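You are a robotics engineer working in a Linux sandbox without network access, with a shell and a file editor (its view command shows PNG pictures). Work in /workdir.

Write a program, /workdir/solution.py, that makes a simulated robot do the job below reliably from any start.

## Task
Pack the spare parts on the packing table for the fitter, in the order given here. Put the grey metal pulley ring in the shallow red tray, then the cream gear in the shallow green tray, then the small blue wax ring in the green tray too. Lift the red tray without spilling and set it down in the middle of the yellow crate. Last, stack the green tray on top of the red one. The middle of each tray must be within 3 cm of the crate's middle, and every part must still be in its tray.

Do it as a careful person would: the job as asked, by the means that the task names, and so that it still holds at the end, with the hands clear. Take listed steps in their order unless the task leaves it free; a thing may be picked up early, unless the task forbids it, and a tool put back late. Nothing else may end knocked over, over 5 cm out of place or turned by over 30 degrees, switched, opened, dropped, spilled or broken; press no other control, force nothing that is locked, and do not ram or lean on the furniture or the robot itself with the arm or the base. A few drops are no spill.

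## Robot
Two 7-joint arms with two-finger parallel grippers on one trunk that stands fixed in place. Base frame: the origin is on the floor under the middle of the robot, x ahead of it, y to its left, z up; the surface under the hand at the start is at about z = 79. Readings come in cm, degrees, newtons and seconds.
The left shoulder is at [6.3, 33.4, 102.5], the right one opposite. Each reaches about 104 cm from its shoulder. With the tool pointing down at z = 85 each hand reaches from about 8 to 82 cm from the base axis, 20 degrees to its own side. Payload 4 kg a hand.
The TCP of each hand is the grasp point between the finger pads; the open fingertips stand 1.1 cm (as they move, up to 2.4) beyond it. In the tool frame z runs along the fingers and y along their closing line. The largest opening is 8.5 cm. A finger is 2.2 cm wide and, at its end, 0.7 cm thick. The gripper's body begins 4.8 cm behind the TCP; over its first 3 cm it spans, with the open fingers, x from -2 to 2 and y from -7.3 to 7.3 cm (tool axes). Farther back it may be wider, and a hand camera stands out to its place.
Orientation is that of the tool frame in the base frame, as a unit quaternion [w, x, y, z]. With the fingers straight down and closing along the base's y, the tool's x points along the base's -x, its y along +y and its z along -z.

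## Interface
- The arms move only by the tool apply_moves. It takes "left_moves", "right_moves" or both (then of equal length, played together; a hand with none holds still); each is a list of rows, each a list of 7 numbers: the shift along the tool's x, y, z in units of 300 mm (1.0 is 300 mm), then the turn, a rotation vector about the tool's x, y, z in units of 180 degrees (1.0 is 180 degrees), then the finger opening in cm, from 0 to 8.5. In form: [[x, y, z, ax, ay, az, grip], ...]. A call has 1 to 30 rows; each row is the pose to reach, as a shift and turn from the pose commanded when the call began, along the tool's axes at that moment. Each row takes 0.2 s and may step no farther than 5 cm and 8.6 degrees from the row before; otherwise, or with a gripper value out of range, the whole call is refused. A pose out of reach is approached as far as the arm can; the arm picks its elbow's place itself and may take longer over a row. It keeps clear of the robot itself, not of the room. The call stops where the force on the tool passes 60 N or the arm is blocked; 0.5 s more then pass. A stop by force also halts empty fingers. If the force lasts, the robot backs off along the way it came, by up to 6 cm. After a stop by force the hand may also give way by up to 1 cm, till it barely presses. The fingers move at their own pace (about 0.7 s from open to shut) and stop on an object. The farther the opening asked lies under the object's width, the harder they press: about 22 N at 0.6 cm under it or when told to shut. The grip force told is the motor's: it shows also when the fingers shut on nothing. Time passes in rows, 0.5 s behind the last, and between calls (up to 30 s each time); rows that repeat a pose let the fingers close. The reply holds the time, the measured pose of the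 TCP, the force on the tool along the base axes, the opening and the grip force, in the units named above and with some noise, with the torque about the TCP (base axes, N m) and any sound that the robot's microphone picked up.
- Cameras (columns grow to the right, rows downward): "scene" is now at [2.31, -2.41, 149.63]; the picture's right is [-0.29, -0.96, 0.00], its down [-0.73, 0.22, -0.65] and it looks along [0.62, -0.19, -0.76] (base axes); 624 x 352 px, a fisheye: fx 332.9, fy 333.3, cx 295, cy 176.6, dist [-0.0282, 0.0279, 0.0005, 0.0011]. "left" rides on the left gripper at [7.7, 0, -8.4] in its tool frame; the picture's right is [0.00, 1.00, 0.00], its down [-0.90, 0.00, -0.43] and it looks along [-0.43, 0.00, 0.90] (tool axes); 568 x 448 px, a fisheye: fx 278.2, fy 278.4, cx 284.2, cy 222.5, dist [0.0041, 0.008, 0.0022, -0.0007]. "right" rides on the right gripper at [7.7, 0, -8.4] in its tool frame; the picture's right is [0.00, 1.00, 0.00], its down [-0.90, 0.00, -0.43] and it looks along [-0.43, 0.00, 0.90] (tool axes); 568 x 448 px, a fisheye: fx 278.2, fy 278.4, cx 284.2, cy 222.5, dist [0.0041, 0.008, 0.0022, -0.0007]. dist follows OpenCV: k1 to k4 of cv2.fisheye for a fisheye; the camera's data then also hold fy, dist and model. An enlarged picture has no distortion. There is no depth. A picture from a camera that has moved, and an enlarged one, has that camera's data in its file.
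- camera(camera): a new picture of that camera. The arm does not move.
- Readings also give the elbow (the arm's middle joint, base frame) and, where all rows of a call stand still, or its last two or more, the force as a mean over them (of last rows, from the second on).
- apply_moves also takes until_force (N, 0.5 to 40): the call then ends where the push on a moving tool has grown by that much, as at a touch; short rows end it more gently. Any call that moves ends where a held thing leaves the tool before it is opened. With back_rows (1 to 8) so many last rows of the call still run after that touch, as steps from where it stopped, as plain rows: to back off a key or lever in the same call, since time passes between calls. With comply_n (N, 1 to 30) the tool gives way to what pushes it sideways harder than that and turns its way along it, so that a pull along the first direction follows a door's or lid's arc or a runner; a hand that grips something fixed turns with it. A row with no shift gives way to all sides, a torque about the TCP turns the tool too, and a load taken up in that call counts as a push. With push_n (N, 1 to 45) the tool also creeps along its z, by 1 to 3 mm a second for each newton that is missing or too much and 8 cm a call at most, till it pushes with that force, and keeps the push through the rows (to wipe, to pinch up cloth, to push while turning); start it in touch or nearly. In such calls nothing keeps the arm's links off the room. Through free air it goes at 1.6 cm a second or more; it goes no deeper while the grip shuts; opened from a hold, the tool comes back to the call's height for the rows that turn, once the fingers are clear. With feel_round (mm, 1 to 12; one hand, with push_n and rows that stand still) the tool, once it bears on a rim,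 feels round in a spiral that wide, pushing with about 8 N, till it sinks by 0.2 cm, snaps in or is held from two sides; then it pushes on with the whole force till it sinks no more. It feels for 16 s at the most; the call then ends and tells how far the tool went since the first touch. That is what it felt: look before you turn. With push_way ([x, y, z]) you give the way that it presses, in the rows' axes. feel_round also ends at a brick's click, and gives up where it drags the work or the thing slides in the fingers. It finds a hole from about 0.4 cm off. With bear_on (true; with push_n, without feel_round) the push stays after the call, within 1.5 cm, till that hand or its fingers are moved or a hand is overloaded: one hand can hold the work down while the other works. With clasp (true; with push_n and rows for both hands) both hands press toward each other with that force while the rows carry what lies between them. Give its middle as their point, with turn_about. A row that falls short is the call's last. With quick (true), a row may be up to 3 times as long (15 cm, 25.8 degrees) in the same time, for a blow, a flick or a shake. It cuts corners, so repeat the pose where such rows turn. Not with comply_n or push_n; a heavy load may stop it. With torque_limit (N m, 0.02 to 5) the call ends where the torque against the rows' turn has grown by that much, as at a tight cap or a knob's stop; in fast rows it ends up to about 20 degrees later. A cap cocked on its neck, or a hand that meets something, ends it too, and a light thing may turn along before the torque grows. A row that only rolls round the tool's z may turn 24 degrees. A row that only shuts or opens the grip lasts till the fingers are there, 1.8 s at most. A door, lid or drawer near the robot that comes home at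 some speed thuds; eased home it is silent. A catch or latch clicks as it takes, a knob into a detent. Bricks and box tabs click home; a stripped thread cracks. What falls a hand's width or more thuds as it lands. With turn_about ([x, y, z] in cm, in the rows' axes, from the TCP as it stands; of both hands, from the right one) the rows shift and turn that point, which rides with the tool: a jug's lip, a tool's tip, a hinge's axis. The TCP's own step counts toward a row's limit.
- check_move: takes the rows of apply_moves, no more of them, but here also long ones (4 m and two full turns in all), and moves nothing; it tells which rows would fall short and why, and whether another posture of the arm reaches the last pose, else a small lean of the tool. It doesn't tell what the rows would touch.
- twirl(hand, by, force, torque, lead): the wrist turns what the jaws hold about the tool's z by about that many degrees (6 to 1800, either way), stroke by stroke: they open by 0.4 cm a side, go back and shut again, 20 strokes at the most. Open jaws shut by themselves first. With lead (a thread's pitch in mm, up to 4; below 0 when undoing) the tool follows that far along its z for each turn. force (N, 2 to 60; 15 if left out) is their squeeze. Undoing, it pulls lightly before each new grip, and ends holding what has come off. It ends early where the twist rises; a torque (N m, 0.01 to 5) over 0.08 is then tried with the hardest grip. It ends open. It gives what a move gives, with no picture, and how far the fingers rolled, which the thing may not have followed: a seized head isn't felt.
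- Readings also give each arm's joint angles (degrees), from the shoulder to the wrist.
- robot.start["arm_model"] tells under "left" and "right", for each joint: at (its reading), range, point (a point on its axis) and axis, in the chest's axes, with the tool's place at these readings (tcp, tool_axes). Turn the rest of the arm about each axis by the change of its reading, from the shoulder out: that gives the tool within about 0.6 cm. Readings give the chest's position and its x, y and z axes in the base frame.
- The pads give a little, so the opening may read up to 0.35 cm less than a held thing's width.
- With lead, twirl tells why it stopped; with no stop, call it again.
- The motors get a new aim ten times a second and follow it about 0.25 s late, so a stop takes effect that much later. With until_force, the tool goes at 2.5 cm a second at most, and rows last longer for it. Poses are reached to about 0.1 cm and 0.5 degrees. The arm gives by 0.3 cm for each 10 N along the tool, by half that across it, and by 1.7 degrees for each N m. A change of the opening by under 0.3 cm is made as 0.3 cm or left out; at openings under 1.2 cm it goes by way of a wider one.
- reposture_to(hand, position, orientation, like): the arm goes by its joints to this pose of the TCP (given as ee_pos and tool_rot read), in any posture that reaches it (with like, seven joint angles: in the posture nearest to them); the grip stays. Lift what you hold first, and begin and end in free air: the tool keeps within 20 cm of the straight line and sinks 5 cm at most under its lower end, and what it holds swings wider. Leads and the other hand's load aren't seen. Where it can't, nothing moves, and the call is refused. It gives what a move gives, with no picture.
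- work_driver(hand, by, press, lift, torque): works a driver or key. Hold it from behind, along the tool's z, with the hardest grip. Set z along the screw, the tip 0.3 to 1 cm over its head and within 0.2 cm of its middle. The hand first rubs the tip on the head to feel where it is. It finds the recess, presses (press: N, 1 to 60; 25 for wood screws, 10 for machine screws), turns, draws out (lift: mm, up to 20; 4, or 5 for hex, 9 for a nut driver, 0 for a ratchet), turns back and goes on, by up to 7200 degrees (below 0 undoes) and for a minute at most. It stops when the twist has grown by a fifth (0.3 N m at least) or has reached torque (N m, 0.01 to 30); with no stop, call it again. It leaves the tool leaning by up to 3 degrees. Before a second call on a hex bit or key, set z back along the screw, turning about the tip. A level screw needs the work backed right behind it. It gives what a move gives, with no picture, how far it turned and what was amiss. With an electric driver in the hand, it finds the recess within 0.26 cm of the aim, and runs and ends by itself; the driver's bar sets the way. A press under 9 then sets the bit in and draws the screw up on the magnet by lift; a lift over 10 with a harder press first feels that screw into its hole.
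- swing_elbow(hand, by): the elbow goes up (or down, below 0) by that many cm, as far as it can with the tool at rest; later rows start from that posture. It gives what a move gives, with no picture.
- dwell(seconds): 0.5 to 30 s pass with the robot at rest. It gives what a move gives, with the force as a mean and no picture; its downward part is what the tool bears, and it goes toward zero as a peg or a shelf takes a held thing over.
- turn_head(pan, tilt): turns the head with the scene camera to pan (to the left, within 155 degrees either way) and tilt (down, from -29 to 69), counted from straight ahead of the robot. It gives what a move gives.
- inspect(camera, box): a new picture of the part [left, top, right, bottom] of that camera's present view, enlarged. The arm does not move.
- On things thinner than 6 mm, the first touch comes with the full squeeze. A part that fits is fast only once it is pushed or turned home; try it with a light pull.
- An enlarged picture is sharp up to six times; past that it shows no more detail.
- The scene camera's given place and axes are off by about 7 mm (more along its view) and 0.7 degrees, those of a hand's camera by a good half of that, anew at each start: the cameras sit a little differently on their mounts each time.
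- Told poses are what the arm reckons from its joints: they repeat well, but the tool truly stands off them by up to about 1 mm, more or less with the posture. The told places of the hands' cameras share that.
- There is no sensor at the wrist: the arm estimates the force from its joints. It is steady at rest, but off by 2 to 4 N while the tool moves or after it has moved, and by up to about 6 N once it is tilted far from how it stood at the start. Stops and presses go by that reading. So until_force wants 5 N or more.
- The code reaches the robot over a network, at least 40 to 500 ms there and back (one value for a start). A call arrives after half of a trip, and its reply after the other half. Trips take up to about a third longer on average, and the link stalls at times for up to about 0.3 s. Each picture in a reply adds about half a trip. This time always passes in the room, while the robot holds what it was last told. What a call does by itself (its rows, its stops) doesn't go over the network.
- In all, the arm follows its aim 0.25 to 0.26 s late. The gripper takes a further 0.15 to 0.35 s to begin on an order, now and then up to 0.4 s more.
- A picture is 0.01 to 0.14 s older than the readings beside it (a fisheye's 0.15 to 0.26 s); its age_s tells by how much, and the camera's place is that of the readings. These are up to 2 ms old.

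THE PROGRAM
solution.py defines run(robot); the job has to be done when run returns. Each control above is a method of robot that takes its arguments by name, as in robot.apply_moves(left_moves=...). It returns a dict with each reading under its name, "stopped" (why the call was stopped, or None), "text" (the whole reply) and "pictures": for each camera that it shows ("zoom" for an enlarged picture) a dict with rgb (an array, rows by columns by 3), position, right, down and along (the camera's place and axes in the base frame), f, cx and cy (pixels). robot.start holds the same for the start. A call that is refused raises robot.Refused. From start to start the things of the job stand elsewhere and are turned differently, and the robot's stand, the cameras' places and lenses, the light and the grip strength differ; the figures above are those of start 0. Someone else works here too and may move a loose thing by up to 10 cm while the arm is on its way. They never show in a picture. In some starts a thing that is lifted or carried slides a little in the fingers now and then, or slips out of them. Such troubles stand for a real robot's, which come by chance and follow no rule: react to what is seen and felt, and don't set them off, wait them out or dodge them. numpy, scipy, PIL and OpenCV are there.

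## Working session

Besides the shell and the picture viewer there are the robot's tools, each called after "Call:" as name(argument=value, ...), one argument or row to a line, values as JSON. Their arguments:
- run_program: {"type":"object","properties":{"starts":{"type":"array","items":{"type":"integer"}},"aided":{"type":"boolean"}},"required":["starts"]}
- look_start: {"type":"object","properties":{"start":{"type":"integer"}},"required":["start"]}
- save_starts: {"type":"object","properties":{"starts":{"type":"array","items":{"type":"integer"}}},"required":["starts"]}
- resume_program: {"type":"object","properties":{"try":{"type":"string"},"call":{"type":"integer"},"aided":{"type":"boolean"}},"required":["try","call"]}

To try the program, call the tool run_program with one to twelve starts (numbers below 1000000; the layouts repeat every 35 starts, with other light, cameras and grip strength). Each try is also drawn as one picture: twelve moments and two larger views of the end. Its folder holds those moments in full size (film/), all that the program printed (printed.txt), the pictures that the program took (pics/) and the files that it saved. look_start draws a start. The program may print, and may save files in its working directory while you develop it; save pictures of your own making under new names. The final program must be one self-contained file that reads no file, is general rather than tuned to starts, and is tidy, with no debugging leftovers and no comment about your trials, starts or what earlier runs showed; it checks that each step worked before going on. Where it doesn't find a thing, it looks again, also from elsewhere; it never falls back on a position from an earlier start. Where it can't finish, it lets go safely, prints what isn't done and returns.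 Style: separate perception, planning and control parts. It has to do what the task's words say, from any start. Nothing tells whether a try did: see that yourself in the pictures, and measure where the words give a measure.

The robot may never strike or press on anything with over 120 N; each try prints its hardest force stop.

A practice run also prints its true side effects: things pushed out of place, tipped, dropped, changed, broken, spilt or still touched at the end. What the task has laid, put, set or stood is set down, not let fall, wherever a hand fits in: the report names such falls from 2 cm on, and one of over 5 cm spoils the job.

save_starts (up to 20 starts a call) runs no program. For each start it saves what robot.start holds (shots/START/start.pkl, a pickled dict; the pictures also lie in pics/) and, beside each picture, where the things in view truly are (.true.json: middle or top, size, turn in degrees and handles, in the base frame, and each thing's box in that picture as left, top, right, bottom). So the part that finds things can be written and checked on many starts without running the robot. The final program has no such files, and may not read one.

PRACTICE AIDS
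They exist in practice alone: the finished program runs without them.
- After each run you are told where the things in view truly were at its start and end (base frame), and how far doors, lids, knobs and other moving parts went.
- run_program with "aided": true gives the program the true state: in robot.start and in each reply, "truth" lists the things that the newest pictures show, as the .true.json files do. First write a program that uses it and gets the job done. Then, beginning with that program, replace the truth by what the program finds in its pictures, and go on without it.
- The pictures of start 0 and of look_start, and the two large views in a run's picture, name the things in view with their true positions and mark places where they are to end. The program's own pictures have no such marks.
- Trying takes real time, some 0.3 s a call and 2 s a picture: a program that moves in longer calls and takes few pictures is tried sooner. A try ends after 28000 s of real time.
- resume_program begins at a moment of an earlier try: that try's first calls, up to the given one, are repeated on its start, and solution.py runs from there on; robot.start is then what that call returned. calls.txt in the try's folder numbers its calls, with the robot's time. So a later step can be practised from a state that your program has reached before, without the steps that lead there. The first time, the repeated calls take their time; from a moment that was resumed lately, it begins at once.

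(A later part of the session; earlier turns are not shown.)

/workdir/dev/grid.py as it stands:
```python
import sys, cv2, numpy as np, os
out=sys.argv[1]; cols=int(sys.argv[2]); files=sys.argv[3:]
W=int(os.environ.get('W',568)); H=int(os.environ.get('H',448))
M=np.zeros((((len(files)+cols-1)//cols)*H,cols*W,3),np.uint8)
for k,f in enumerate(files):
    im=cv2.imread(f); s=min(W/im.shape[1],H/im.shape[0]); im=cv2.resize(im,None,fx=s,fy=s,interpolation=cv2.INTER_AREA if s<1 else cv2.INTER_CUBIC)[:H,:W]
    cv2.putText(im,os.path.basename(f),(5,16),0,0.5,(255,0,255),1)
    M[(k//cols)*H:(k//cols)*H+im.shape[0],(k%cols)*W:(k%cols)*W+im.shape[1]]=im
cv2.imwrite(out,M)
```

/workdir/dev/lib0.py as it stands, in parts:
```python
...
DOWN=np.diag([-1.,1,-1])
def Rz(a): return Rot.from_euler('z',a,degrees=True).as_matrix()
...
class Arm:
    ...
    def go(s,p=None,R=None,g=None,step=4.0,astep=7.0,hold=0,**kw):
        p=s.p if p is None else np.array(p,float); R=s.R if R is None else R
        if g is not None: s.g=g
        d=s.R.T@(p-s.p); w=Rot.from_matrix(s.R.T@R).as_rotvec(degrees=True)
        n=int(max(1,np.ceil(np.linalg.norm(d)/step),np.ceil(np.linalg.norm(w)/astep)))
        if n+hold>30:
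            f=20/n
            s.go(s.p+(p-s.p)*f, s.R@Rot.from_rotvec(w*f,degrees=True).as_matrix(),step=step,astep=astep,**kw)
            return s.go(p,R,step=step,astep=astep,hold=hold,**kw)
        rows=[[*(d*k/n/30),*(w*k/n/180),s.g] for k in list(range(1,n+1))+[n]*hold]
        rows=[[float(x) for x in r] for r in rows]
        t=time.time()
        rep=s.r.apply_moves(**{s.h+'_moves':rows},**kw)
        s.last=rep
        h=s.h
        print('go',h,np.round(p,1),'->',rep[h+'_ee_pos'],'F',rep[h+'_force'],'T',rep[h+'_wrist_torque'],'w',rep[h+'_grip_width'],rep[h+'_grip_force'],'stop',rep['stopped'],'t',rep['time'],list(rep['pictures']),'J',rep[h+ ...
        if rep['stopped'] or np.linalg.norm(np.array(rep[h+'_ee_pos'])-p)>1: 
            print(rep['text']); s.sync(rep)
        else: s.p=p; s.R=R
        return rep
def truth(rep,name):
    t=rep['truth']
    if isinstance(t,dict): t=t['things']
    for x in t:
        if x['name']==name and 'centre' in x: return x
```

View /workdir/dev/g.png

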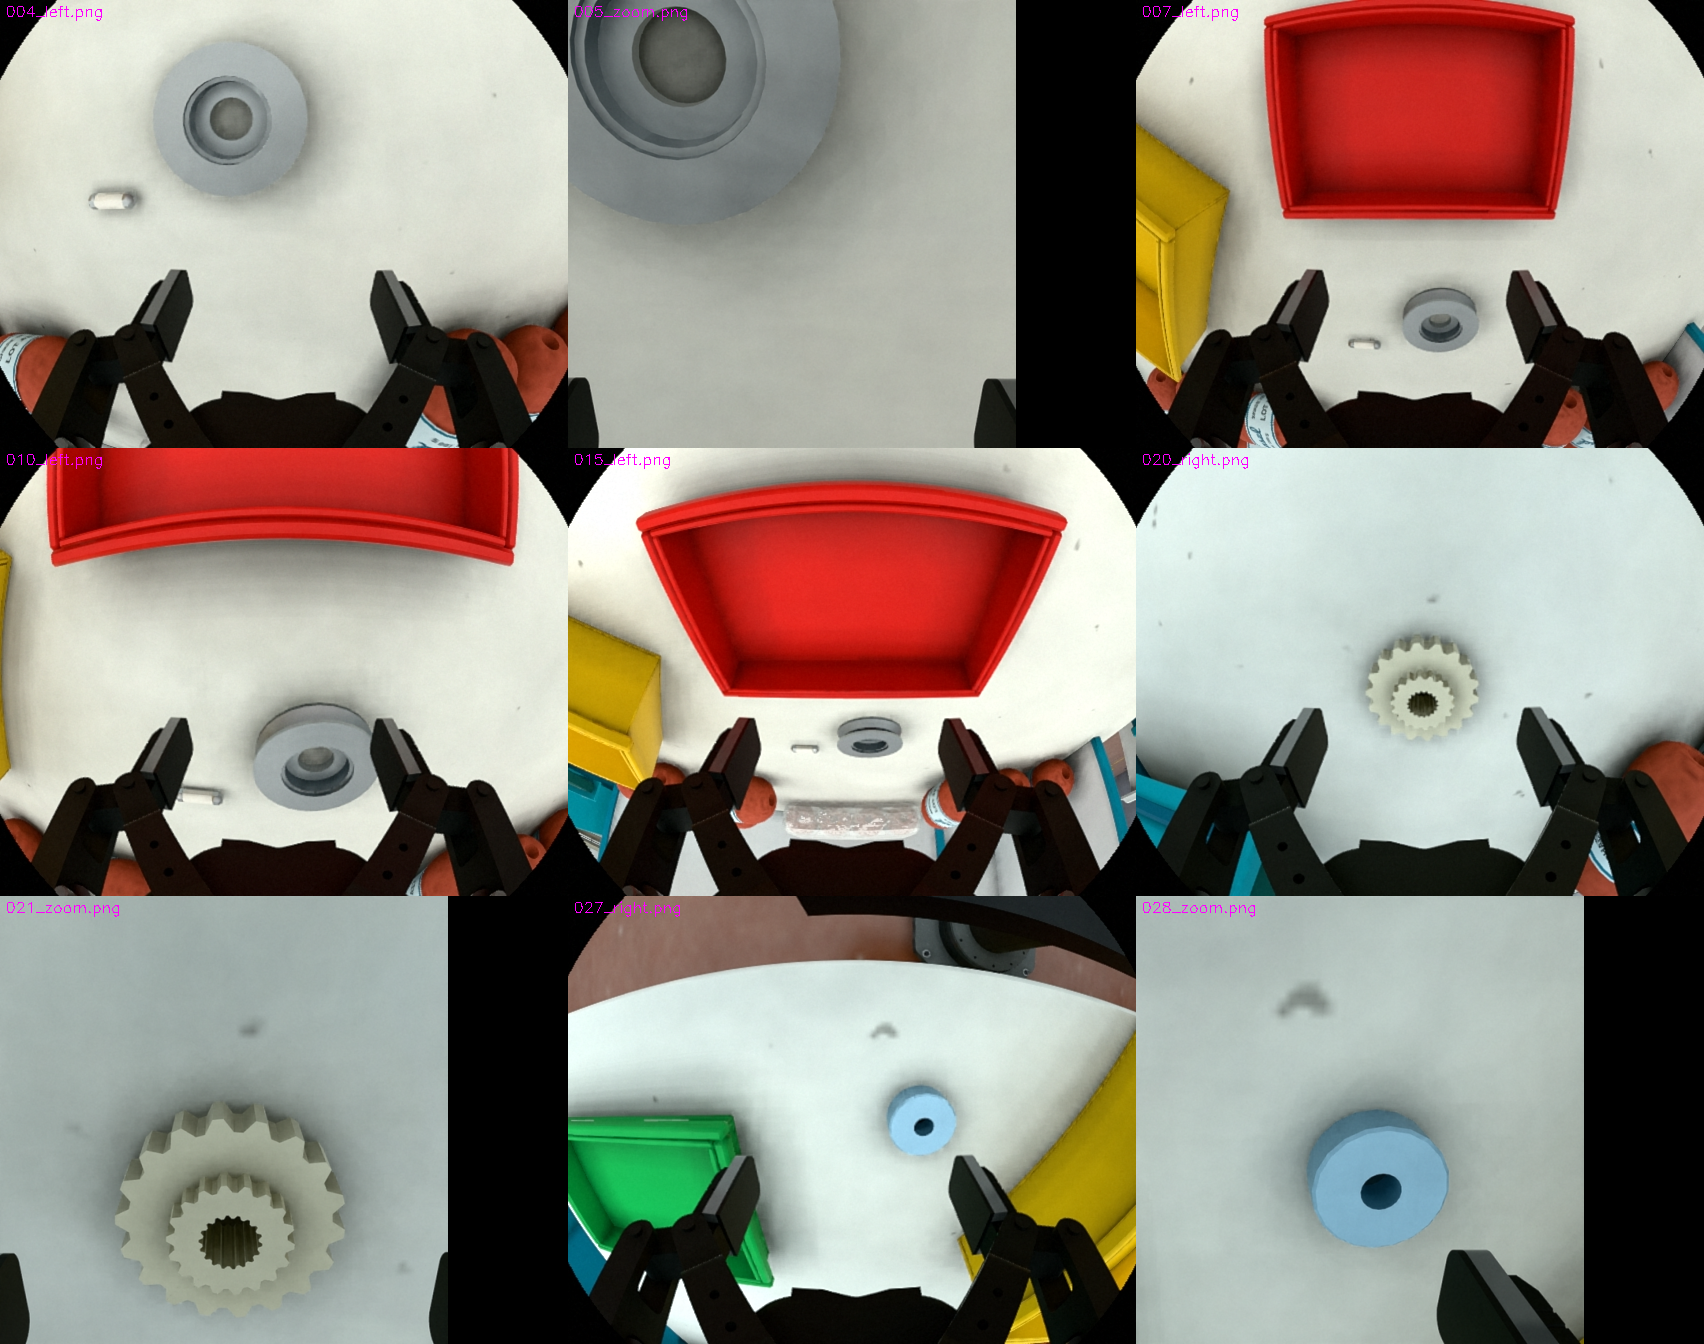

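View /workdir/runs/003_start0/film.png

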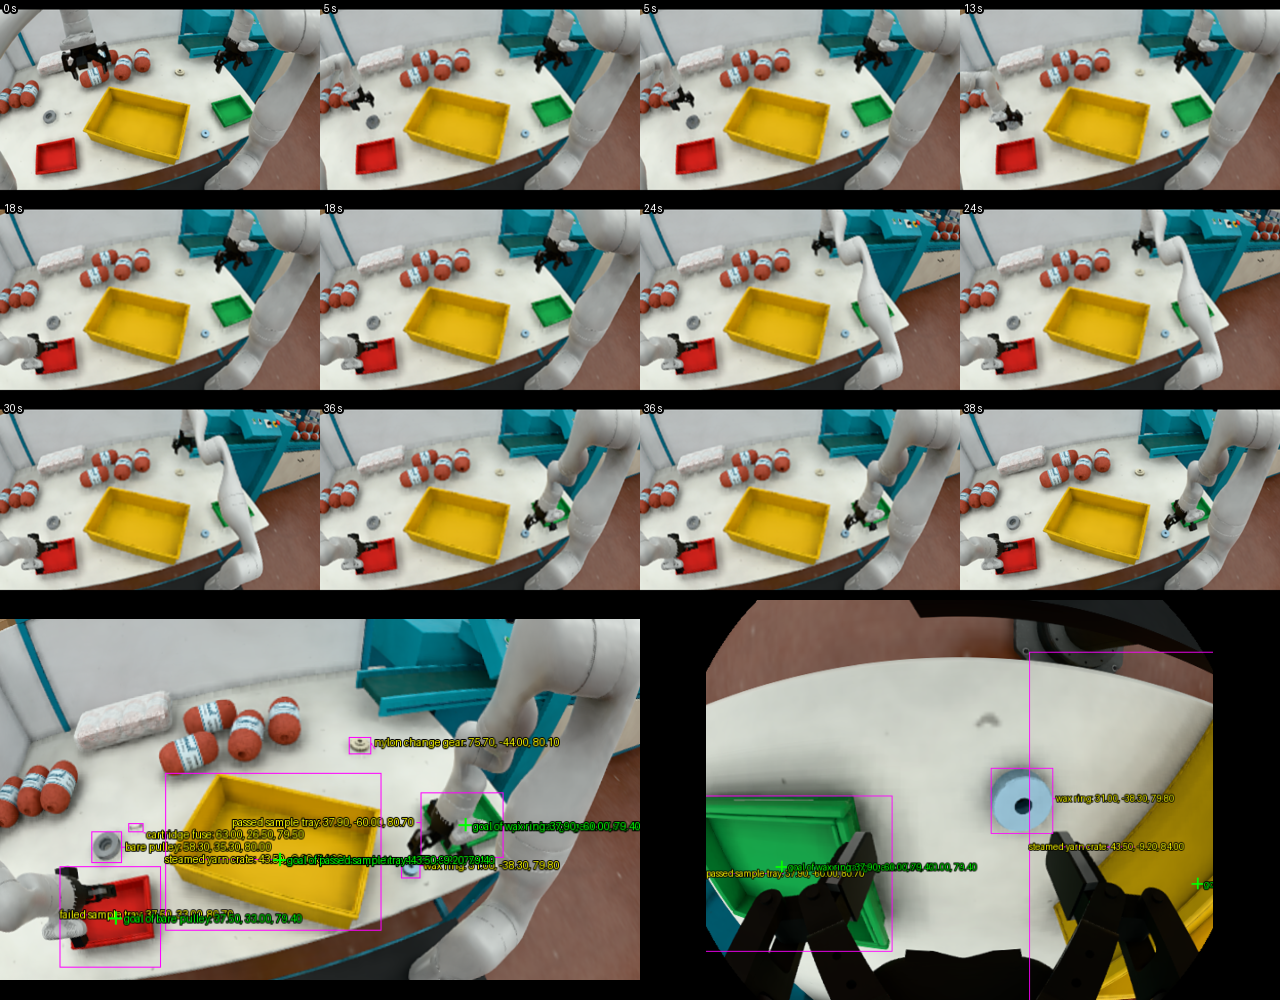

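```bash
cd /workdir; cat > dev/cam.py <<'E'
import numpy as np, cv2, json
def load(f):
    c=json.load(open(f[:-4]+'.json')); c['rgb']=cv2.imread(f)[:,:,::-1].copy(); return c
def proj(c,P):
    A=np.array([c['right'],c['down'],c['along']]); q=(np.asarray(P,float)-c['position'])@A.T
    r=np.hypot(q[...,0],q[...,1])+1e-12
    if 'dist' in c:
        th=np.arctan2(r,q[...,2]); k=c['dist']; t2=th*th
        td=th*(1+t2*(k[0]+t2*(k[1]+t2*(k[2]+t2*k[3]))))
    else: td=r/q[...,2]
    return np.stack([c['cx']+c['f']*td*q[...,0]/r,c['cy']+c.get('fy',c['f'])*td*q[...,1]/r],-1)
def ortho(c,cx,cy,z,half,res):
    n=int(2*half/res); a=(np.arange(n)-n/2+.5)*res
    X,Y=np.meshgrid(cx-a,cy-a,indexing='ij')
    uv=proj(c,np.stack([X,Y,np.full_like(X,z)],-1)).astype(np.float32)
    return cv2.remap(c['rgb'],uv[...,0],uv[...,1],cv2.INTER_CUBIC)
def gridded(im,half,res,step=1):
    im=im.copy(); n=im.shape[0]
    for k in np.arange(-int(half),int(half)+1,step):
        p=int(round(n/2+k/res-.5))
        if 0<=p<n:
            im[p,::4]=(255,0,255) if k==0 else (0,0,255); im[::4,p]=(255,0,255) if k==0 else (0,0,255)
    return im
E
cat > dev/t.py <<'E'
import sys; sys.path.insert(0,'dev')
from cam import *
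d='runs/003_start0/pics/'
ims=[gridded(ortho(load(d+'004_left.png'),58.3,35.3,81,5,.0167),5,.0167),
gridded(ortho(load(d+'021_zoom.png'),75.7,-44,80.2,5,.0167),5,.0167),
gridded(ortho(load(d+'028_zoom.png'),31,-38.3,80.6,5,.0167),5,.0167),
gridded(ortho(load(d+'010_left.png'),44.5,40,82.5,5,.0167),5,.0167),
gridded(ortho(load(d+'015_left.png'),30.5,40,82.5,5,.0167),5,.0167),
gridded(ortho(load(d+'021_zoom.png'),75.7,-44,81.2,5,.0167),5,.0167)]
M=np.vstack([np.hstack(ims[:3]),np.hstack(ims[3:])])
cv2.imwrite('dev/g.png',M[:,:,::-1])
E
python3 dev/t.py
```

```text
(no output)
```

View /workdir/dev/g.png

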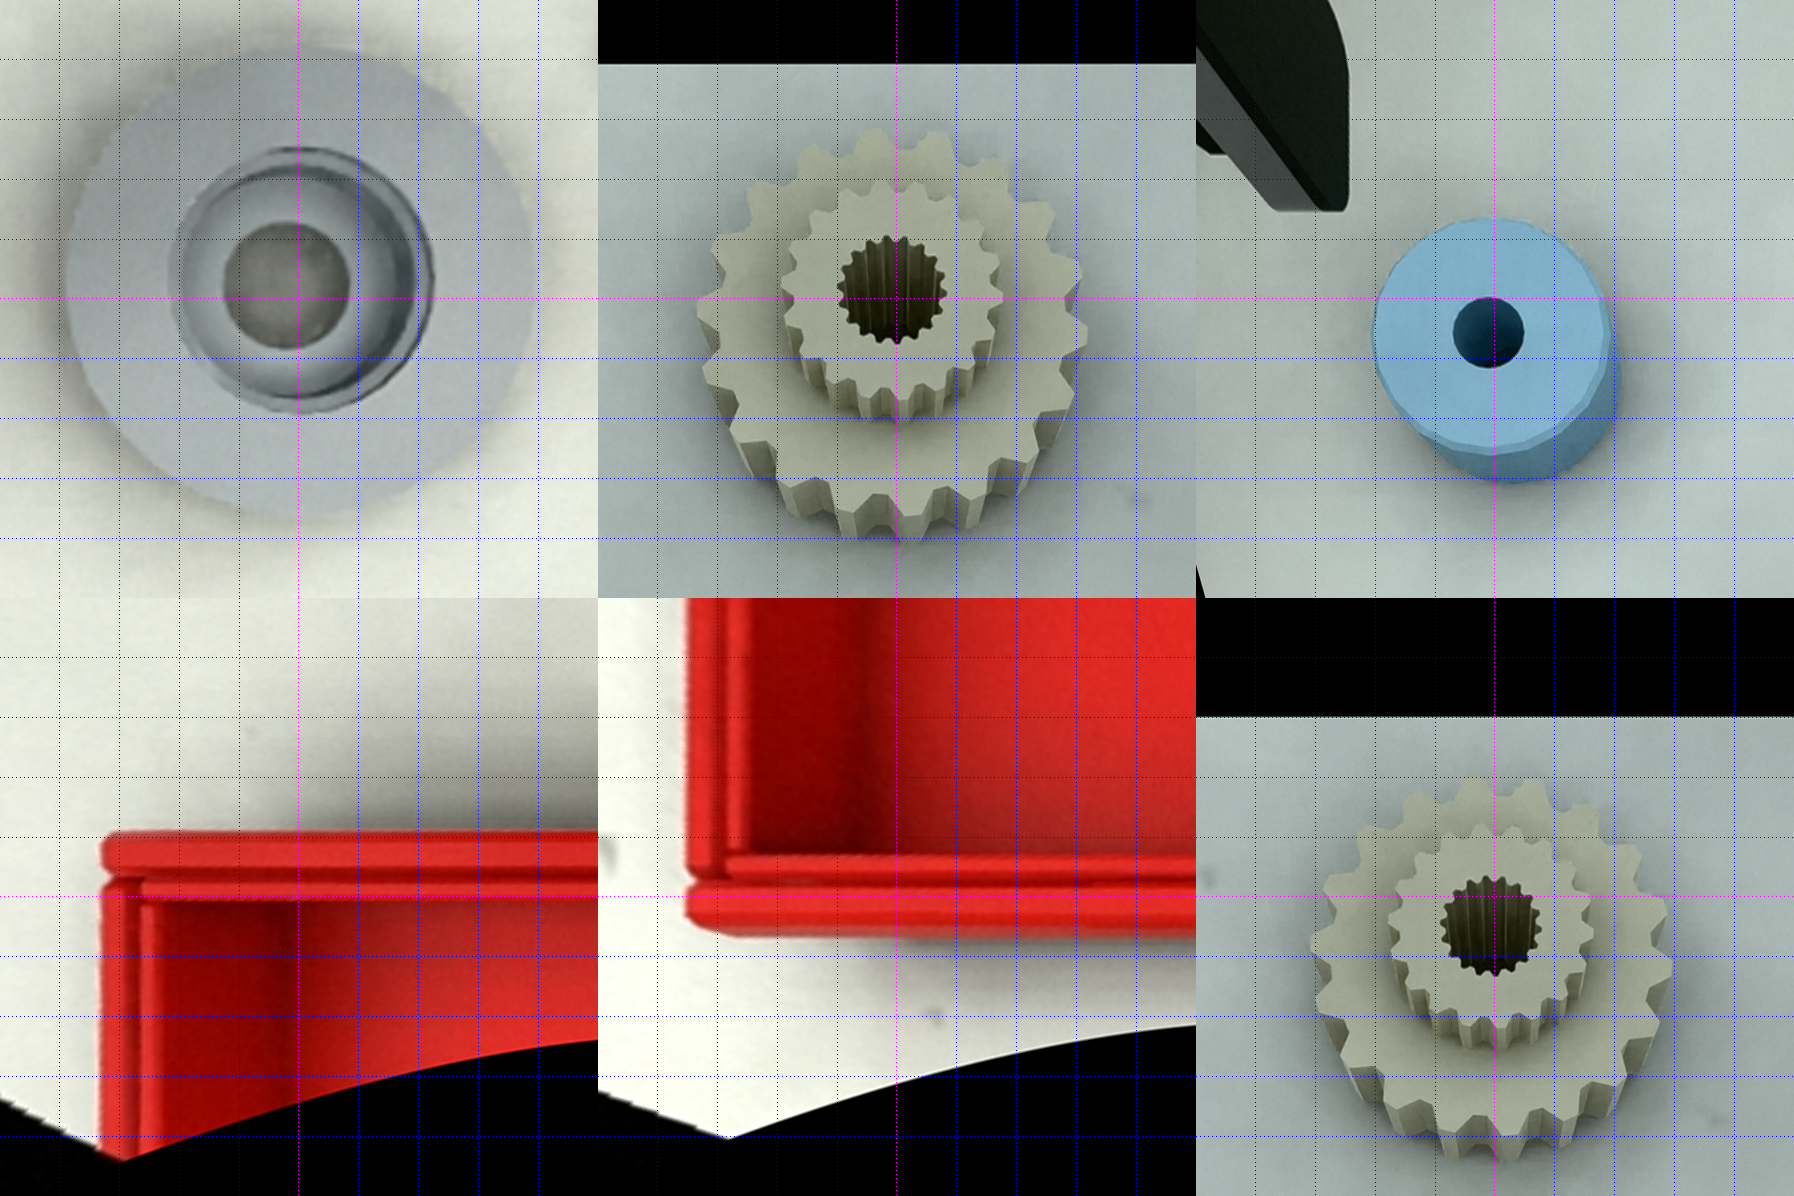

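```bash
cd /workdir; cat > dev/e2.py <<'E'
def tr(A,n):
    t=truth(A.last,n); print('   T',n,t); return np.array(t['centre'])
def weigh(robot,A):
    r=robot.dwell(seconds=1.0); A.last=r; print('   dwell',r[A.h+'_force'],r[A.h+'_wrist_torque'],r[A.h+'_grip_width'],r[A.h+'_grip_force'],r[A.h+'_ee_pos'],r[A.h+'_tool_rot'])
def run(robot):
    L=Arm(robot,'left'); R=Arm(robot,'right')
    P='bare pulley'; RT='failed sample tray'
    L.go([55,45,105],Rz(90)@DOWN)
    L.go([55,50,84],Rz(150)@DOWN)
    for g in (8.5,6,4,1.2):
        L.go([55,50,83.5],g=g,hold=4)
        L.go([55,50,79],until_force=6,step=0.5)
        weigh(robot,L)
    L.go([55,50,90],g=8.5)
    pu=tr(L,P)
    L.go([pu[0],pu[1],88],Rz(180)@DOWN)
    pu=tr(L,P)
    L.go([pu[0],pu[1],85])
    robot.camera(camera='left')
    L.go([pu[0],pu[1],80.8],until_force=8,step=1)
    weigh(robot,L)
    L.go(g=0); weigh(robot,L)
    L.go([pu[0],pu[1],88]); weigh(robot,L); tr(L,P)
    robot.camera(camera='left')
    rt=tr(L,RT)
    L.go([rt[0]+1.5,rt[1],88])
    L.go([rt[0]+1.5,rt[1],83])
    L.go([rt[0]+1.5,rt[1],80.8],until_force=6,step=0.5); weigh(robot,L)
    L.go(g=8.5); tr(L,P)
    L.go([rt[0]+1.5,rt[1],90]); tr(L,P)
    robot.camera(camera='left')
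    # near long wall
    rt=tr(L,RT)
    L.go([rt[0]-7.2,rt[1],88],Rz(90)@DOWN,g=3.0)
    robot.camera(camera='left')
    L.go([rt[0]-7.2,rt[1],82.2],until_force=8,step=1); weigh(robot,L)
    L.go(g=0); weigh(robot,L); tr(L,RT)
    robot.camera(camera='left')
    L.go([rt[0]-7.2,rt[1],90],step=1); weigh(robot,L); tr(L,RT); tr(L,P)
    robot.camera(camera='left'); robot.camera(camera='scene')
    robot.dwell(seconds=10); weigh(robot,L); tr(L,RT)
    L.go([rt[0]-7.2,rt[1],82.0],until_force=8,step=1); weigh(robot,L); tr(L,RT)
    L.go(g=3); tr(L,RT)
    L.go([rt[0]-7.2,rt[1],90]); rt=tr(L,RT)
    # short wall
    L.go([rt[0],rt[1]+10.2,88],Rz(180)@DOWN,g=3.0)
    L.go([rt[0],rt[1]+10.2,82.2],until_force=8,step=1); weigh(robot,L)
    L.go(g=0); weigh(robot,L); tr(L,RT)
    robot.camera(camera='left')
    L.go([rt[0],rt[1]+10.2,90],step=1); weigh(robot,L); tr(L,RT); tr(L,P)
    robot.camera(camera='left'); robot.camera(camera='scene')
    robot.dwell(seconds=10); weigh(robot,L); tr(L,RT)
    L.go([rt[0],rt[1]+10.2,82.0],until_force=8,step=1); weigh(robot,L); tr(L,RT)
    L.go(g=3); tr(L,RT)
    L.go([rt[0],rt[1]+10.2,95]); rt=tr(L,RT)
E
sed -i "s/,list(rep\['pictures'\]),'J',rep\[h+'_joint angles'\])/,'J7',rep[h+'_joint angles'][6])/; s/print(rep\['text'\]); s.sync(rep)/print([l for l in rep['text'].split(chr(10)) if not l.startswith(('left_','right_','chest','head','time'))]); s.sync(rep)/" dev/lib0.py
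cat dev/lib0.py dev/e2.py > solution.py
```

```text
(no output)
```

Call:
run_program(
  starts=[0],
  aided=true,
)

```text
start 0: the program ran to its end; ended at 146 s after 65 calls; force stops 0; side effects: none; picture: runs/004_start0/film.png
truly, at the start (base frame, cm): bare pulley middle [63.2, 38.1, 80.0], turned -25.0 degrees; failed sample tray top [37.5, 33.0, 79.4], turned -90.0 degrees; nylon change gear middle [75.7, -44.0, 80.1], turned -37.0 degrees; passed sample tray top [37.9, -60.0, 79.4], turned -90.0 degrees; wax ring middle [31.0, -38.3, 79.8], turned -72.0 degrees; failed sample tray middle [37.5, 33.0, 80.7], turned -90.0 degrees; steamed yarn crate top [43.5, -9.2, 79.4], turned 57.0 degrees; passed sample tray middle [37.9, -60.0, 80.7], turned -90.0 degrees; steamed yarn crate middle [43.5, -9.2, 84.0], turned 57.0 degrees
truly, at the end (base frame, cm): bare pulley middle [39.0, 33.0, 80.4], turned -28.0 degrees; failed sample tray top [37.5, 33.1, 79.4], turned -90.0 degrees; nylon change gear middle [75.7, -44.0, 80.1], turned -37.0 degrees; passed sample tray top [37.9, -60.0, 79.4], turned -90.0 degrees; wax ring middle [31.0, -38.3, 79.8], turned -72.0 degrees; failed sample tray middle [37.5, 33.1, 80.7], turned -90.0 degrees; steamed yarn crate top [43.5, -9.2, 79.4], turned 57.0 degrees; passed sample tray middle [37.9, -60.0, 80.7], turned -90.0 degrees; cartridge fuse middle [63.0, 26.5, 79.5], turned -90.0 degrees
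p None t 114.9 J7 52.7
   dwell [-1.6, 0.3, -0.5] [-0.45, -0.4, -0.05] 1.15 22.3 [37.51, 43.26, 82.12] [0.004, 1.0, -0.002, -0.006]
   T failed sample tray {'name': 'failed sample tray', 'centre': [37.5, 33.1, 80.8], 'size': [21.6, 15.6, 3.5], 'yaw': -90.0, 'tilt': 0, 'foot_top_z': [79.0, 82.5]}
go left [37.5 43.3 90. ] -> [37.64, 43.29, 89.88] F [-1.4, 1.2, -2.9] T [0.16, -0.34, -0.13] w 1.15 21.8 stop None t 120.1 J7 39.6
   dwell [-0.8, 1.0, -2.8] [0.18, -0.24, -0.14] 1.15 22.2 [37.62, 43.26, 89.9] [-0.004, 1.0, -0.002, -0.007]
   T failed sample tray {'name': 'failed sample tray', 'centre': [37.5, 33.1, 88.2], 'size': [21.6, 15.6, 3.5], 'yaw': -90.0, 'tilt': 2, 'foot_top_z': [86.0, 90.3]}
   T bare pulley {'name': 'bare pulley', 'centre': [39.1, 33.1, 87.8], 'size': [8.0, 7.6, 2.0], 'yaw': -28.0, 'tilt': 2, 'foot_top_z': [86.6, 89.0]}
   dwell [-0.9, 0.9, -2.8] [0.19, -0.25, -0.13] 1.2 22.1 [37.62, 43.26, 89.9] [-0.003, 1.0, -0.002, -0.007]
   T failed sample tray {'name': 'failed sample tray', 'centre': [37.5, 33.1, 88.1], 'size': [21.6, 15.6, 3.5], 'yaw': -90.0, 'tilt': 2, 'foot_top_z': [86.0, 90.3]}
go left [37.5 43.3 82. ] -> [37.55, 43.25, 82.19] F [-0.8, 0.9, 2.0] T [-0.19, -0.32, 0.05] w 1.15 22.1 stop stopped in row 8 (left hand): the force on the tool changed by as much as was asked; the commanded pose now lies on the row's line, as far along as the tool got t 140.8 J7 54.3
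["left joints allow a turn about the tool's z of: [230.0, -270.0]", "stopped in row 8 (left hand): the force on the tool changed by as much as was asked; the commanded pose now lies on the row's line, as far along as the tool got"]
   dwell [-1.0, 0.6, -0.9] [0.14, -0.17, 0.09] 1.15 21.8 [37.57, 43.24, 82.17] [0.006, 1.0, -0.003, -0.004]
   T failed sample tray {'name': 'failed sample tray', 'centre': [37.5, 33.1, 80.8], 'size': [21.6, 15.6, 3.5], 'yaw': -90.0, 'tilt': 0, 'foot_top_z': [79.0, 82.5]}
go left [37.6 43.2 82.2] -> [37.58, 43.22, 82.17] F [-0.2, -0.2, 0.9] T [0.08, -0.1, 0.06] w 3.01 0.1 stop None t 144.4 J7 53.3
   T failed sample tray {'name': 'failed sample tray', 'centre': [37.5, 33.1, 80.7], 'size': [21.6, 15.6, 3.5], 'yaw': -90.0, 'tilt': 0, 'foot_top_z': [79.0, 82.5]}
go left [37.5 43.3 95. ] -> [37.54, 43.08, 94.9] F [-0.6, 0.8, -0.5] T [0.0, -0.18, 0.05] w 3.01 0.1 stop None t 146.2 J7 33.8
   T failed sample tray {'name': 'failed sample tray', 'centre': [37.5, 33.1, 80.7], 'size': [21.6, 15.6, 3.5], 'yaw': -90.0, 'tilt': 0, 'foot_top_z': [79.0, 82.5]}
```

```bash
cd /workdir; cat $(ls -d runs/* | tail -1)/printed.txt | sed "s/'name': '[a-z ]*', //" | cut -c1-220
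```

```text
go left [ 55.  45. 105.] -> [55.04, 44.92, 105.13] F [-0.9, 0.8, -0.6] T [-0.05, -0.12, 0.12] w 8.51 0.1 stop None t 4.1 J7 111.4
go left [55. 50. 84.] -> [55.0, 50.02, 84.05] F [-0.2, 0.7, 1.8] T [-0.13, -0.18, 0.12] w 8.51 0.0 stop None t 6.9 J7 70.3
go left [55.  50.  83.5] -> [55.08, 50.02, 83.6] F [-0.8, 1.1, 1.8] T [-0.18, -0.19, 0.09] w 8.51 0.1 stop None t 9.6 J7 70.6
go left [55. 50. 79.] -> [55.06, 50.1, 80.09] F [-1.5, 1.3, 2.2] T [-0.17, -0.23, 0.05] w 8.51 0.3 stop stopped in row 9 (left hand): the force on the tool changed by as much as was asked; the commanded pose now lies on 
["left joints allow a turn about the tool's z of: [170.0, -270.0]", "stopped in row 9 (left hand): the force on the tool changed by as much as was asked; the commanded pose now lies on the row's line, as far along as the
   dwell [-0.8, 0.8, 0.8] [-0.1, -0.22, 0.05] 8.51 0.0 [55.05, 50.01, 80.1] [0.001, 0.966, -0.26, 0.001]
go left [55.  50.  83.5] -> [54.98, 49.95, 83.49] F [0.0, 0.0, -0.3] T [0.01, -0.17, 0.13] w 6.05 0.1 stop None t 16.2 J7 69.8
go left [55. 50. 79.] -> [54.98, 49.96, 80.89] F [0.1, 0.2, 3.1] T [-0.06, -0.1, 0.14] w 6.05 0.6 stop stopped in row 8 (left hand): the force on the tool changed by as much as was asked; the commanded pose now lies on t
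["left joints allow a turn about the tool's z of: [170.0, -270.0]", "stopped in row 8 (left hand): the force on the tool changed by as much as was asked; the commanded pose now lies on the row's line, as far along as the
   dwell [0.1, 0.1, 2.6] [-0.05, -0.09, 0.14] 6.05 0.3 [54.99, 49.94, 80.89] [-0.001, 0.966, -0.26, 0.0]
go left [55.  50.  83.5] -> [54.98, 49.94, 83.45] F [-1.0, 0.7, 0.0] T [0.05, -0.28, 0.04] w 4.03 0.1 stop None t 22.5 J7 69.4
go left [55. 50. 79.] -> [54.94, 50.02, 81.24] F [-1.0, 0.5, 2.6] T [-0.04, -0.23, 0.11] w 4.03 0.0 stop stopped in row 6 (left hand): the force on the tool changed by as much as was asked; the commanded pose now lies on
["left joints allow a turn about the tool's z of: [170.0, -270.0]", "stopped in row 6 (left hand): the force on the tool changed by as much as was asked; the commanded pose now lies on the row's line, as far along as the
   dwell [-0.6, 0.0, 1.7] [-0.03, -0.24, 0.12] 4.03 0.2 [54.97, 49.99, 81.24] [-0.001, 0.966, -0.26, 0.0]
go left [55.  50.  83.5] -> [55.04, 49.96, 83.47] F [-1.5, 0.8, -0.5] T [-0.04, -0.42, 0.1] w 1.25 0.0 stop None t 28.6 J7 68.9
go left [55. 50. 79.] -> [55.02, 49.97, 81.42] F [-1.1, 1.3, 3.4] T [-0.12, -0.16, 0.17] w 1.25 0.3 stop stopped in row 6 (left hand): the force on the tool changed by as much as was asked; the commanded pose now lies on
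["left joints allow a turn about the tool's z of: [170.0, -270.0]", "stopped in row 6 (left hand): the force on the tool changed by as much as was asked; the commanded pose now lies on the row's line, as far along as the
   dwell [-0.7, 1.3, 2.6] [-0.12, -0.17, 0.18] 1.25 0.0 [55.04, 49.97, 81.42] [-0.001, 0.966, -0.26, 0.0]
go left [55. 50. 90.] -> [54.97, 49.97, 90.02] F [-1.5, 0.4, 1.3] T [-0.09, -0.42, 0.04] w 8.51 0.1 stop None t 34.8 J7 65.6
   T bare pulley {'centre': [63.2, 38.1, 80.0], 'size': [8.0, 7.6, 2.0], 'yaw': -25.0, 'tilt': 0, 'foot_top_z': [79.0, 81.0]}
go left [63.2 38.1 88. ] -> [63.18, 38.06, 88.03] F [-2.7, 1.3, 0.3] T [-0.12, -0.44, 0.21] w 8.51 0.0 stop None t 36.9 J7 24.5
   T bare pulley {'centre': [63.2, 38.1, 80.0], 'size': [8.0, 7.6, 2.0], 'yaw': -25.0, 'tilt': 0, 'foot_top_z': [79.0, 81.0]}
go left [63.2 38.1 85. ] -> [63.22, 38.17, 85.06] F [-0.1, -0.1, 0.2] T [0.13, -0.12, 0.09] w 8.51 0.1 stop None t 38.0 J7 25.4
go left [63.2 38.1 80.8] -> [63.25, 38.12, 80.79] F [-1.3, -1.2, 0.4] T [0.23, -0.32, 0.18] w 8.51 0.1 stop None t 41.3 J7 27.2
   dwell [-1.3, -1.3, 0.5] [0.25, -0.32, 0.18] 8.51 0.1 [63.23, 38.07, 80.82] [-0.001, 1.0, 0.001, 0.001]
go left [63.2 38.1 80.8] -> [63.2, 38.06, 80.81] F [-1.1, -1.3, 0.7] T [0.27, -0.34, 0.17] w 7.95 21.3 stop None t 45.3 J7 27.1
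   dwell [-1.3, -1.3, 1.1] [0.29, -0.31, 0.17] 7.95 21.8 [63.19, 38.06, 80.81] [-0.001, 1.0, 0.001, 0.001]
go left [63.2 38.1 88. ] -> [63.15, 38.13, 87.97] F [0.0, 0.6, -2.1] T [-0.03, -0.01, -0.01] w 7.95 21.9 stop None t 48.5 J7 24.3
   dwell [-0.3, 0.6, -1.7] [-0.04, -0.05, -0.02] 7.95 21.7 [63.2, 38.11, 88.04] [-0.001, 1.0, 0.001, 0.001]
   T bare pulley {'centre': [63.2, 38.1, 87.2], 'size': [8.0, 7.6, 2.0], 'yaw': -25.0, 'tilt': 0, 'foot_top_z': [86.2, 88.2]}
   T failed sample tray {'centre': [37.5, 33.0, 80.7], 'size': [21.6, 15.6, 3.5], 'yaw': -90.0, 'tilt': 0, 'foot_top_z': [79.0, 82.5]}
go left [39. 33. 88.] -> [39.01, 32.94, 87.97] F [-0.3, 0.8, -0.7] T [-0.08, -0.09, -0.02] w 7.87 20.5 stop None t 53.5 J7 22.4
go left [39. 33. 83.] -> [39.02, 32.95, 82.89] F [-2.4, 0.6, -0.4] T [-0.13, -0.31, 0.08] w 7.87 19.9 stop None t 54.9 J7 29.7
go left [39.  33.  80.8] -> [39.06, 32.93, 81.37] F [-0.7, 1.0, -0.5] T [-0.14, -0.11, 0.18] w 7.87 19.8 stop stopped in row 5 (left hand): the force on the tool changed by as much as was asked; the commanded pose now li
["left joints allow a turn about the tool's z of: [250.0, -250.0]", "stopped in row 5 (left hand): the force on the tool changed by as much as was asked; the commanded pose now lies on the row's line, as far along as the
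   dwell [-0.1, 1.2, 0.8] [-0.21, -0.11, 0.18] 7.87 19.9 [39.06, 32.93, 81.38] [0.0, 1.0, 0.001, 0.001]
go left [39.1 32.9 81.4] -> [39.06, 32.93, 81.38] F [-0.4, 1.0, 0.7] T [-0.15, -0.09, 0.17] w 8.51 0.2 stop None t 60.4 J7 32.0
   T bare pulley {'centre': [39.0, 33.0, 80.4], 'size': [8.0, 7.6, 2.0], 'yaw': -28.0, 'tilt': 0, 'foot_top_z': [79.4, 81.4]}
go left [39. 33. 90.] -> [39.0, 33.06, 89.97] F [-0.6, 1.2, -0.5] T [-0.18, -0.23, 0.07] w 8.51 0.1 stop None t 62.0 J7 19.0
   T bare pulley {'centre': [39.0, 33.0, 80.4], 'size': [8.0, 7.6, 2.0], 'yaw': -28.0, 'tilt': 0, 'foot_top_z': [79.4, 81.4]}
   T failed sample tray {'centre': [37.5, 33.0, 80.7], 'size': [21.6, 15.6, 3.5], 'yaw': -90.0, 'tilt': 0, 'foot_top_z': [79.0, 82.5]}
go left [30.3 33.  88. ] -> [30.27, 33.06, 87.94] F [-0.7, -0.1, 0.1] T [0.04, -0.18, 0.13] w 3.04 0.1 stop None t 66.2 J7 96.7
go left [30.3 33.  82.2] -> [30.29, 33.05, 82.15] F [-1.0, -1.2, 0.0] T [0.14, -0.27, 0.17] w 3.04 0.1 stop None t 70.1 J7 109.4
   dwell [-0.7, -0.4, 0.3] [0.05, -0.22, 0.16] 3.04 0.1 [30.25, 33.02, 82.15] [-0.001, 0.708, -0.706, 0.001]
go left [30.3 33.  82.2] -> [30.25, 33.02, 82.15] F [-0.9, -0.2, 0.3] T [-0.01, -0.34, 0.13] w 1.15 22.4 stop None t 73.6 J7 109.5
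   dwell [-1.4, -0.6, 0.5] [0.3, -0.37, 0.23] 1.15 21.5 [30.24, 33.01, 82.17] [-0.003, 0.708, -0.707, 0.002]
   T failed sample tray {'centre': [37.5, 33.0, 80.8], 'size': [21.6, 15.6, 3.5], 'yaw': -90.0, 'tilt': 0, 'foot_top_z': [79.0, 82.5]}
go left [30.3 33.  90. ] -> [30.25, 33.03, 90.01] F [-0.5, 0.1, -3.2] T [0.05, 0.04, 0.01] w 1.15 22.2 stop None t 78.8 J7 94.2
   dwell [-0.5, -0.2, -3.2] [0.09, 0.03, 0.0] 1.15 21.8 [30.27, 33.04, 89.97] [0.002, 0.708, -0.706, -0.002]
   T failed sample tray {'centre': [37.5, 33.1, 88.4], 'size': [21.6, 15.6, 3.5], 'yaw': -90.0, 'tilt': 2, 'foot_top_z': [86.4, 90.3]}
   T bare pulley {'centre': [39.0, 33.0, 88.0], 'size': [8.0, 7.6, 2.0], 'yaw': -28.0, 'tilt': 2, 'foot_top_z': [86.8, 89.1]}
   dwell [-0.6, -0.1, -3.2] [0.09, 0.02, 0.0] 1.15 21.7 [30.27, 33.04, 89.97] [0.002, 0.708, -0.706, -0.002]
   T failed sample tray {'centre': [37.4, 33.1, 88.3], 'size': [21.6, 15.6, 3.5], 'yaw': -90.0, 'tilt': 2, 'foot_top_z': [86.3, 90.3]}
go left [30.3 33.  82. ] -> [30.26, 33.06, 82.19] F [-1.4, 1.6, -0.3] T [-0.45, -0.34, -0.07] w 1.15 21.9 stop stopped in row 8 (left hand): the force on the tool changed by as much as was asked; the commanded pose now l
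["left joints allow a turn about the tool's z of: [190.0, -360.0]", "stopped in row 8 (left hand): the force on the tool changed by as much as was asked; the commanded pose now lies on the row's line, as far along as the
   dwell [-1.6, 0.5, 0.4] [0.21, -0.46, 0.02] 1.15 22.4 [30.28, 33.05, 82.21] [-0.004, 0.708, -0.706, 0.006]
   T failed sample tray {'centre': [37.5, 33.1, 80.8], 'size': [21.6, 15.6, 3.5], 'yaw': -90.0, 'tilt': 0, 'foot_top_z': [79.0, 82.6]}
go left [30.3 33.1 82.2] -> [30.31, 33.04, 82.13] F [-1.5, 1.2, 0.7] T [-0.17, -0.27, -0.01] w 3.01 0.1 stop None t 103.2 J7 110.9
   T failed sample tray {'centre': [37.5, 33.1, 80.7], 'size': [21.6, 15.6, 3.5], 'yaw': -90.0, 'tilt': 0, 'foot_top_z': [79.0, 82.5]}
go left [30.3 33.  90. ] -> [30.33, 33.0, 89.99] F [0.1, -0.3, -0.5] T [0.17, -0.08, 0.05] w 3.01 0.0 stop None t 104.5 J7 94.7
   T failed sample tray {'centre': [37.5, 33.1, 80.7], 'size': [21.6, 15.6, 3.5], 'yaw': -90.0, 'tilt': 0, 'foot_top_z': [79.0, 82.5]}
go left [37.5 43.3 88. ] -> [37.62, 43.29, 87.86] F [-0.1, -0.5, 0.1] T [0.16, -0.16, 0.17] w 3.01 0.0 stop None t 108.1 J7 43.1
go left [37.5 43.3 82.2] -> [37.51, 43.28, 82.11] F [-1.6, -0.2, 0.1] T [0.04, -0.38, 0.13] w 3.01 0.1 stop None t 111.3 J7 52.4
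   dwell [-1.6, -0.2, 0.1] [0.04, -0.38, 0.14] 3.01 0.1 [37.52, 43.28, 82.11] [0.0, 1.0, -0.002, -0.006]
go left [37.5 43.3 82.2] -> [37.52, 43.28, 82.11] F [-1.5, 0.0, 0.0] T [-0.1, -0.44, 0.18] w 1.15 21.7 stop None t 114.9 J7 52.7
   dwell [-1.6, 0.3, -0.5] [-0.45, -0.4, -0.05] 1.15 22.3 [37.51, 43.26, 82.12] [0.004, 1.0, -0.002, -0.006]
   T failed sample tray {'centre': [37.5, 33.1, 80.8], 'size': [21.6, 15.6, 3.5], 'yaw': -90.0, 'tilt': 0, 'foot_top_z': [79.0, 82.5]}
go left [37.5 43.3 90. ] -> [37.64, 43.29, 89.88] F [-1.4, 1.2, -2.9] T [0.16, -0.34, -0.13] w 1.15 21.8 stop None t 120.1 J7 39.6
   dwell [-0.8, 1.0, -2.8] [0.18, -0.24, -0.14] 1.15 22.2 [37.62, 43.26, 89.9] [-0.004, 1.0, -0.002, -0.007]
   T failed sample tray {'centre': [37.5, 33.1, 88.2], 'size': [21.6, 15.6, 3.5], 'yaw': -90.0, 'tilt': 2, 'foot_top_z': [86.0, 90.3]}
   T bare pulley {'centre': [39.1, 33.1, 87.8], 'size': [8.0, 7.6, 2.0], 'yaw': -28.0, 'tilt': 2, 'foot_top_z': [86.6, 89.0]}
   dwell [-0.9, 0.9, -2.8] [0.19, -0.25, -0.13] 1.2 22.1 [37.62, 43.26, 89.9] [-0.003, 1.0, -0.002, -0.007]
   T failed sample tray {'centre': [37.5, 33.1, 88.1], 'size': [21.6, 15.6, 3.5], 'yaw': -90.0, 'tilt': 2, 'foot_top_z': [86.0, 90.3]}
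go left [37.5 43.3 82. ] -> [37.55, 43.25, 82.19] F [-0.8, 0.9, 2.0] T [-0.19, -0.32, 0.05] w 1.15 22.1 stop stopped in row 8 (left hand): the force on the tool changed by as much as was asked; the commanded pose now lie
["left joints allow a turn about the tool's z of: [230.0, -270.0]", "stopped in row 8 (left hand): the force on the tool changed by as much as was asked; the commanded pose now lies on the row's line, as far along as the
   dwell [-1.0, 0.6, -0.9] [0.14, -0.17, 0.09] 1.15 21.8 [37.57, 43.24, 82.17] [0.006, 1.0, -0.003, -0.004]
   T failed sample tray {'centre': [37.5, 33.1, 80.8], 'size': [21.6, 15.6, 3.5], 'yaw': -90.0, 'tilt': 0, 'foot_top_z': [79.0, 82.5]}
go left [37.6 43.2 82.2] -> [37.58, 43.22, 82.17] F [-0.2, -0.2, 0.9] T [0.08, -0.1, 0.06] w 3.01 0.1 stop None t 144.4 J7 53.3
   T failed sample tray {'centre': [37.5, 33.1, 80.7], 'size': [21.6, 15.6, 3.5], 'yaw': -90.0, 'tilt': 0, 'foot_top_z': [79.0, 82.5]}
go left [37.5 43.3 95. ] -> [37.54, 43.08, 94.9] F [-0.6, 0.8, -0.5] T [0.0, -0.18, 0.05] w 3.01 0.1 stop None t 146.2 J7 33.8
   T failed sample tray {'centre': [37.5, 33.1, 80.7], 'size': [21.6, 15.6, 3.5], 'yaw': -90.0, 'tilt': 0, 'foot_top_z': [79.0, 82.5]}
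```

```bash
cd /workdir; ls -la --time-style=full-iso runs/004_start0/ runs/004_start0/pics | grep -v json | cut -c30-; python3 dev/grid.py dev/g.png 3 $(ls runs/004_start0/pics/*.png | grep -v 000_)
```

```text
096 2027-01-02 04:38:51.704371301 +0000 .
096 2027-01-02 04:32:32.532357442 +0000 ..
267 1970-01-01 00:00:00.000000000 +0000 calls.txt
096 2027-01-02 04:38:51.692371300 +0000 film
464 1970-01-01 00:00:00.000000000 +0000 film.png
096 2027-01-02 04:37:16.947627057 +0000 pics
473 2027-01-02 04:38:21.228370187 +0000 printed.txt
509 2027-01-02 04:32:32.541509999 +0000 solution.py



96 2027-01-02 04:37:16.947627057 +0000 .
96 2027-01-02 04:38:51.704371301 +0000 ..
77 1970-01-01 00:00:00.000000000 +0000 000_left.png
14 1970-01-01 00:00:00.000000000 +0000 000_right.png
69 1970-01-01 00:00:00.000000000 +0000 000_scene.png
38 1970-01-01 00:00:00.000000000 +0000 024_left.png
28 1970-01-01 00:00:00.000000000 +0000 033_left.png
65 1970-01-01 00:00:00.000000000 +0000 042_left.png
25 1970-01-01 00:00:00.000000000 +0000 045_left.png
17 1970-01-01 00:00:00.000000000 +0000 051_left.png
68 1970-01-01 00:00:00.000000000 +0000 055_left.png
23 1970-01-01 00:00:00.000000000 +0000 056_scene.png
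08 1970-01-01 00:00:00.000000000 +0000 072_left.png
35 1970-01-01 00:00:00.000000000 +0000 076_left.png
76 1970-01-01 00:00:00.000000000 +0000 077_scene.png
```

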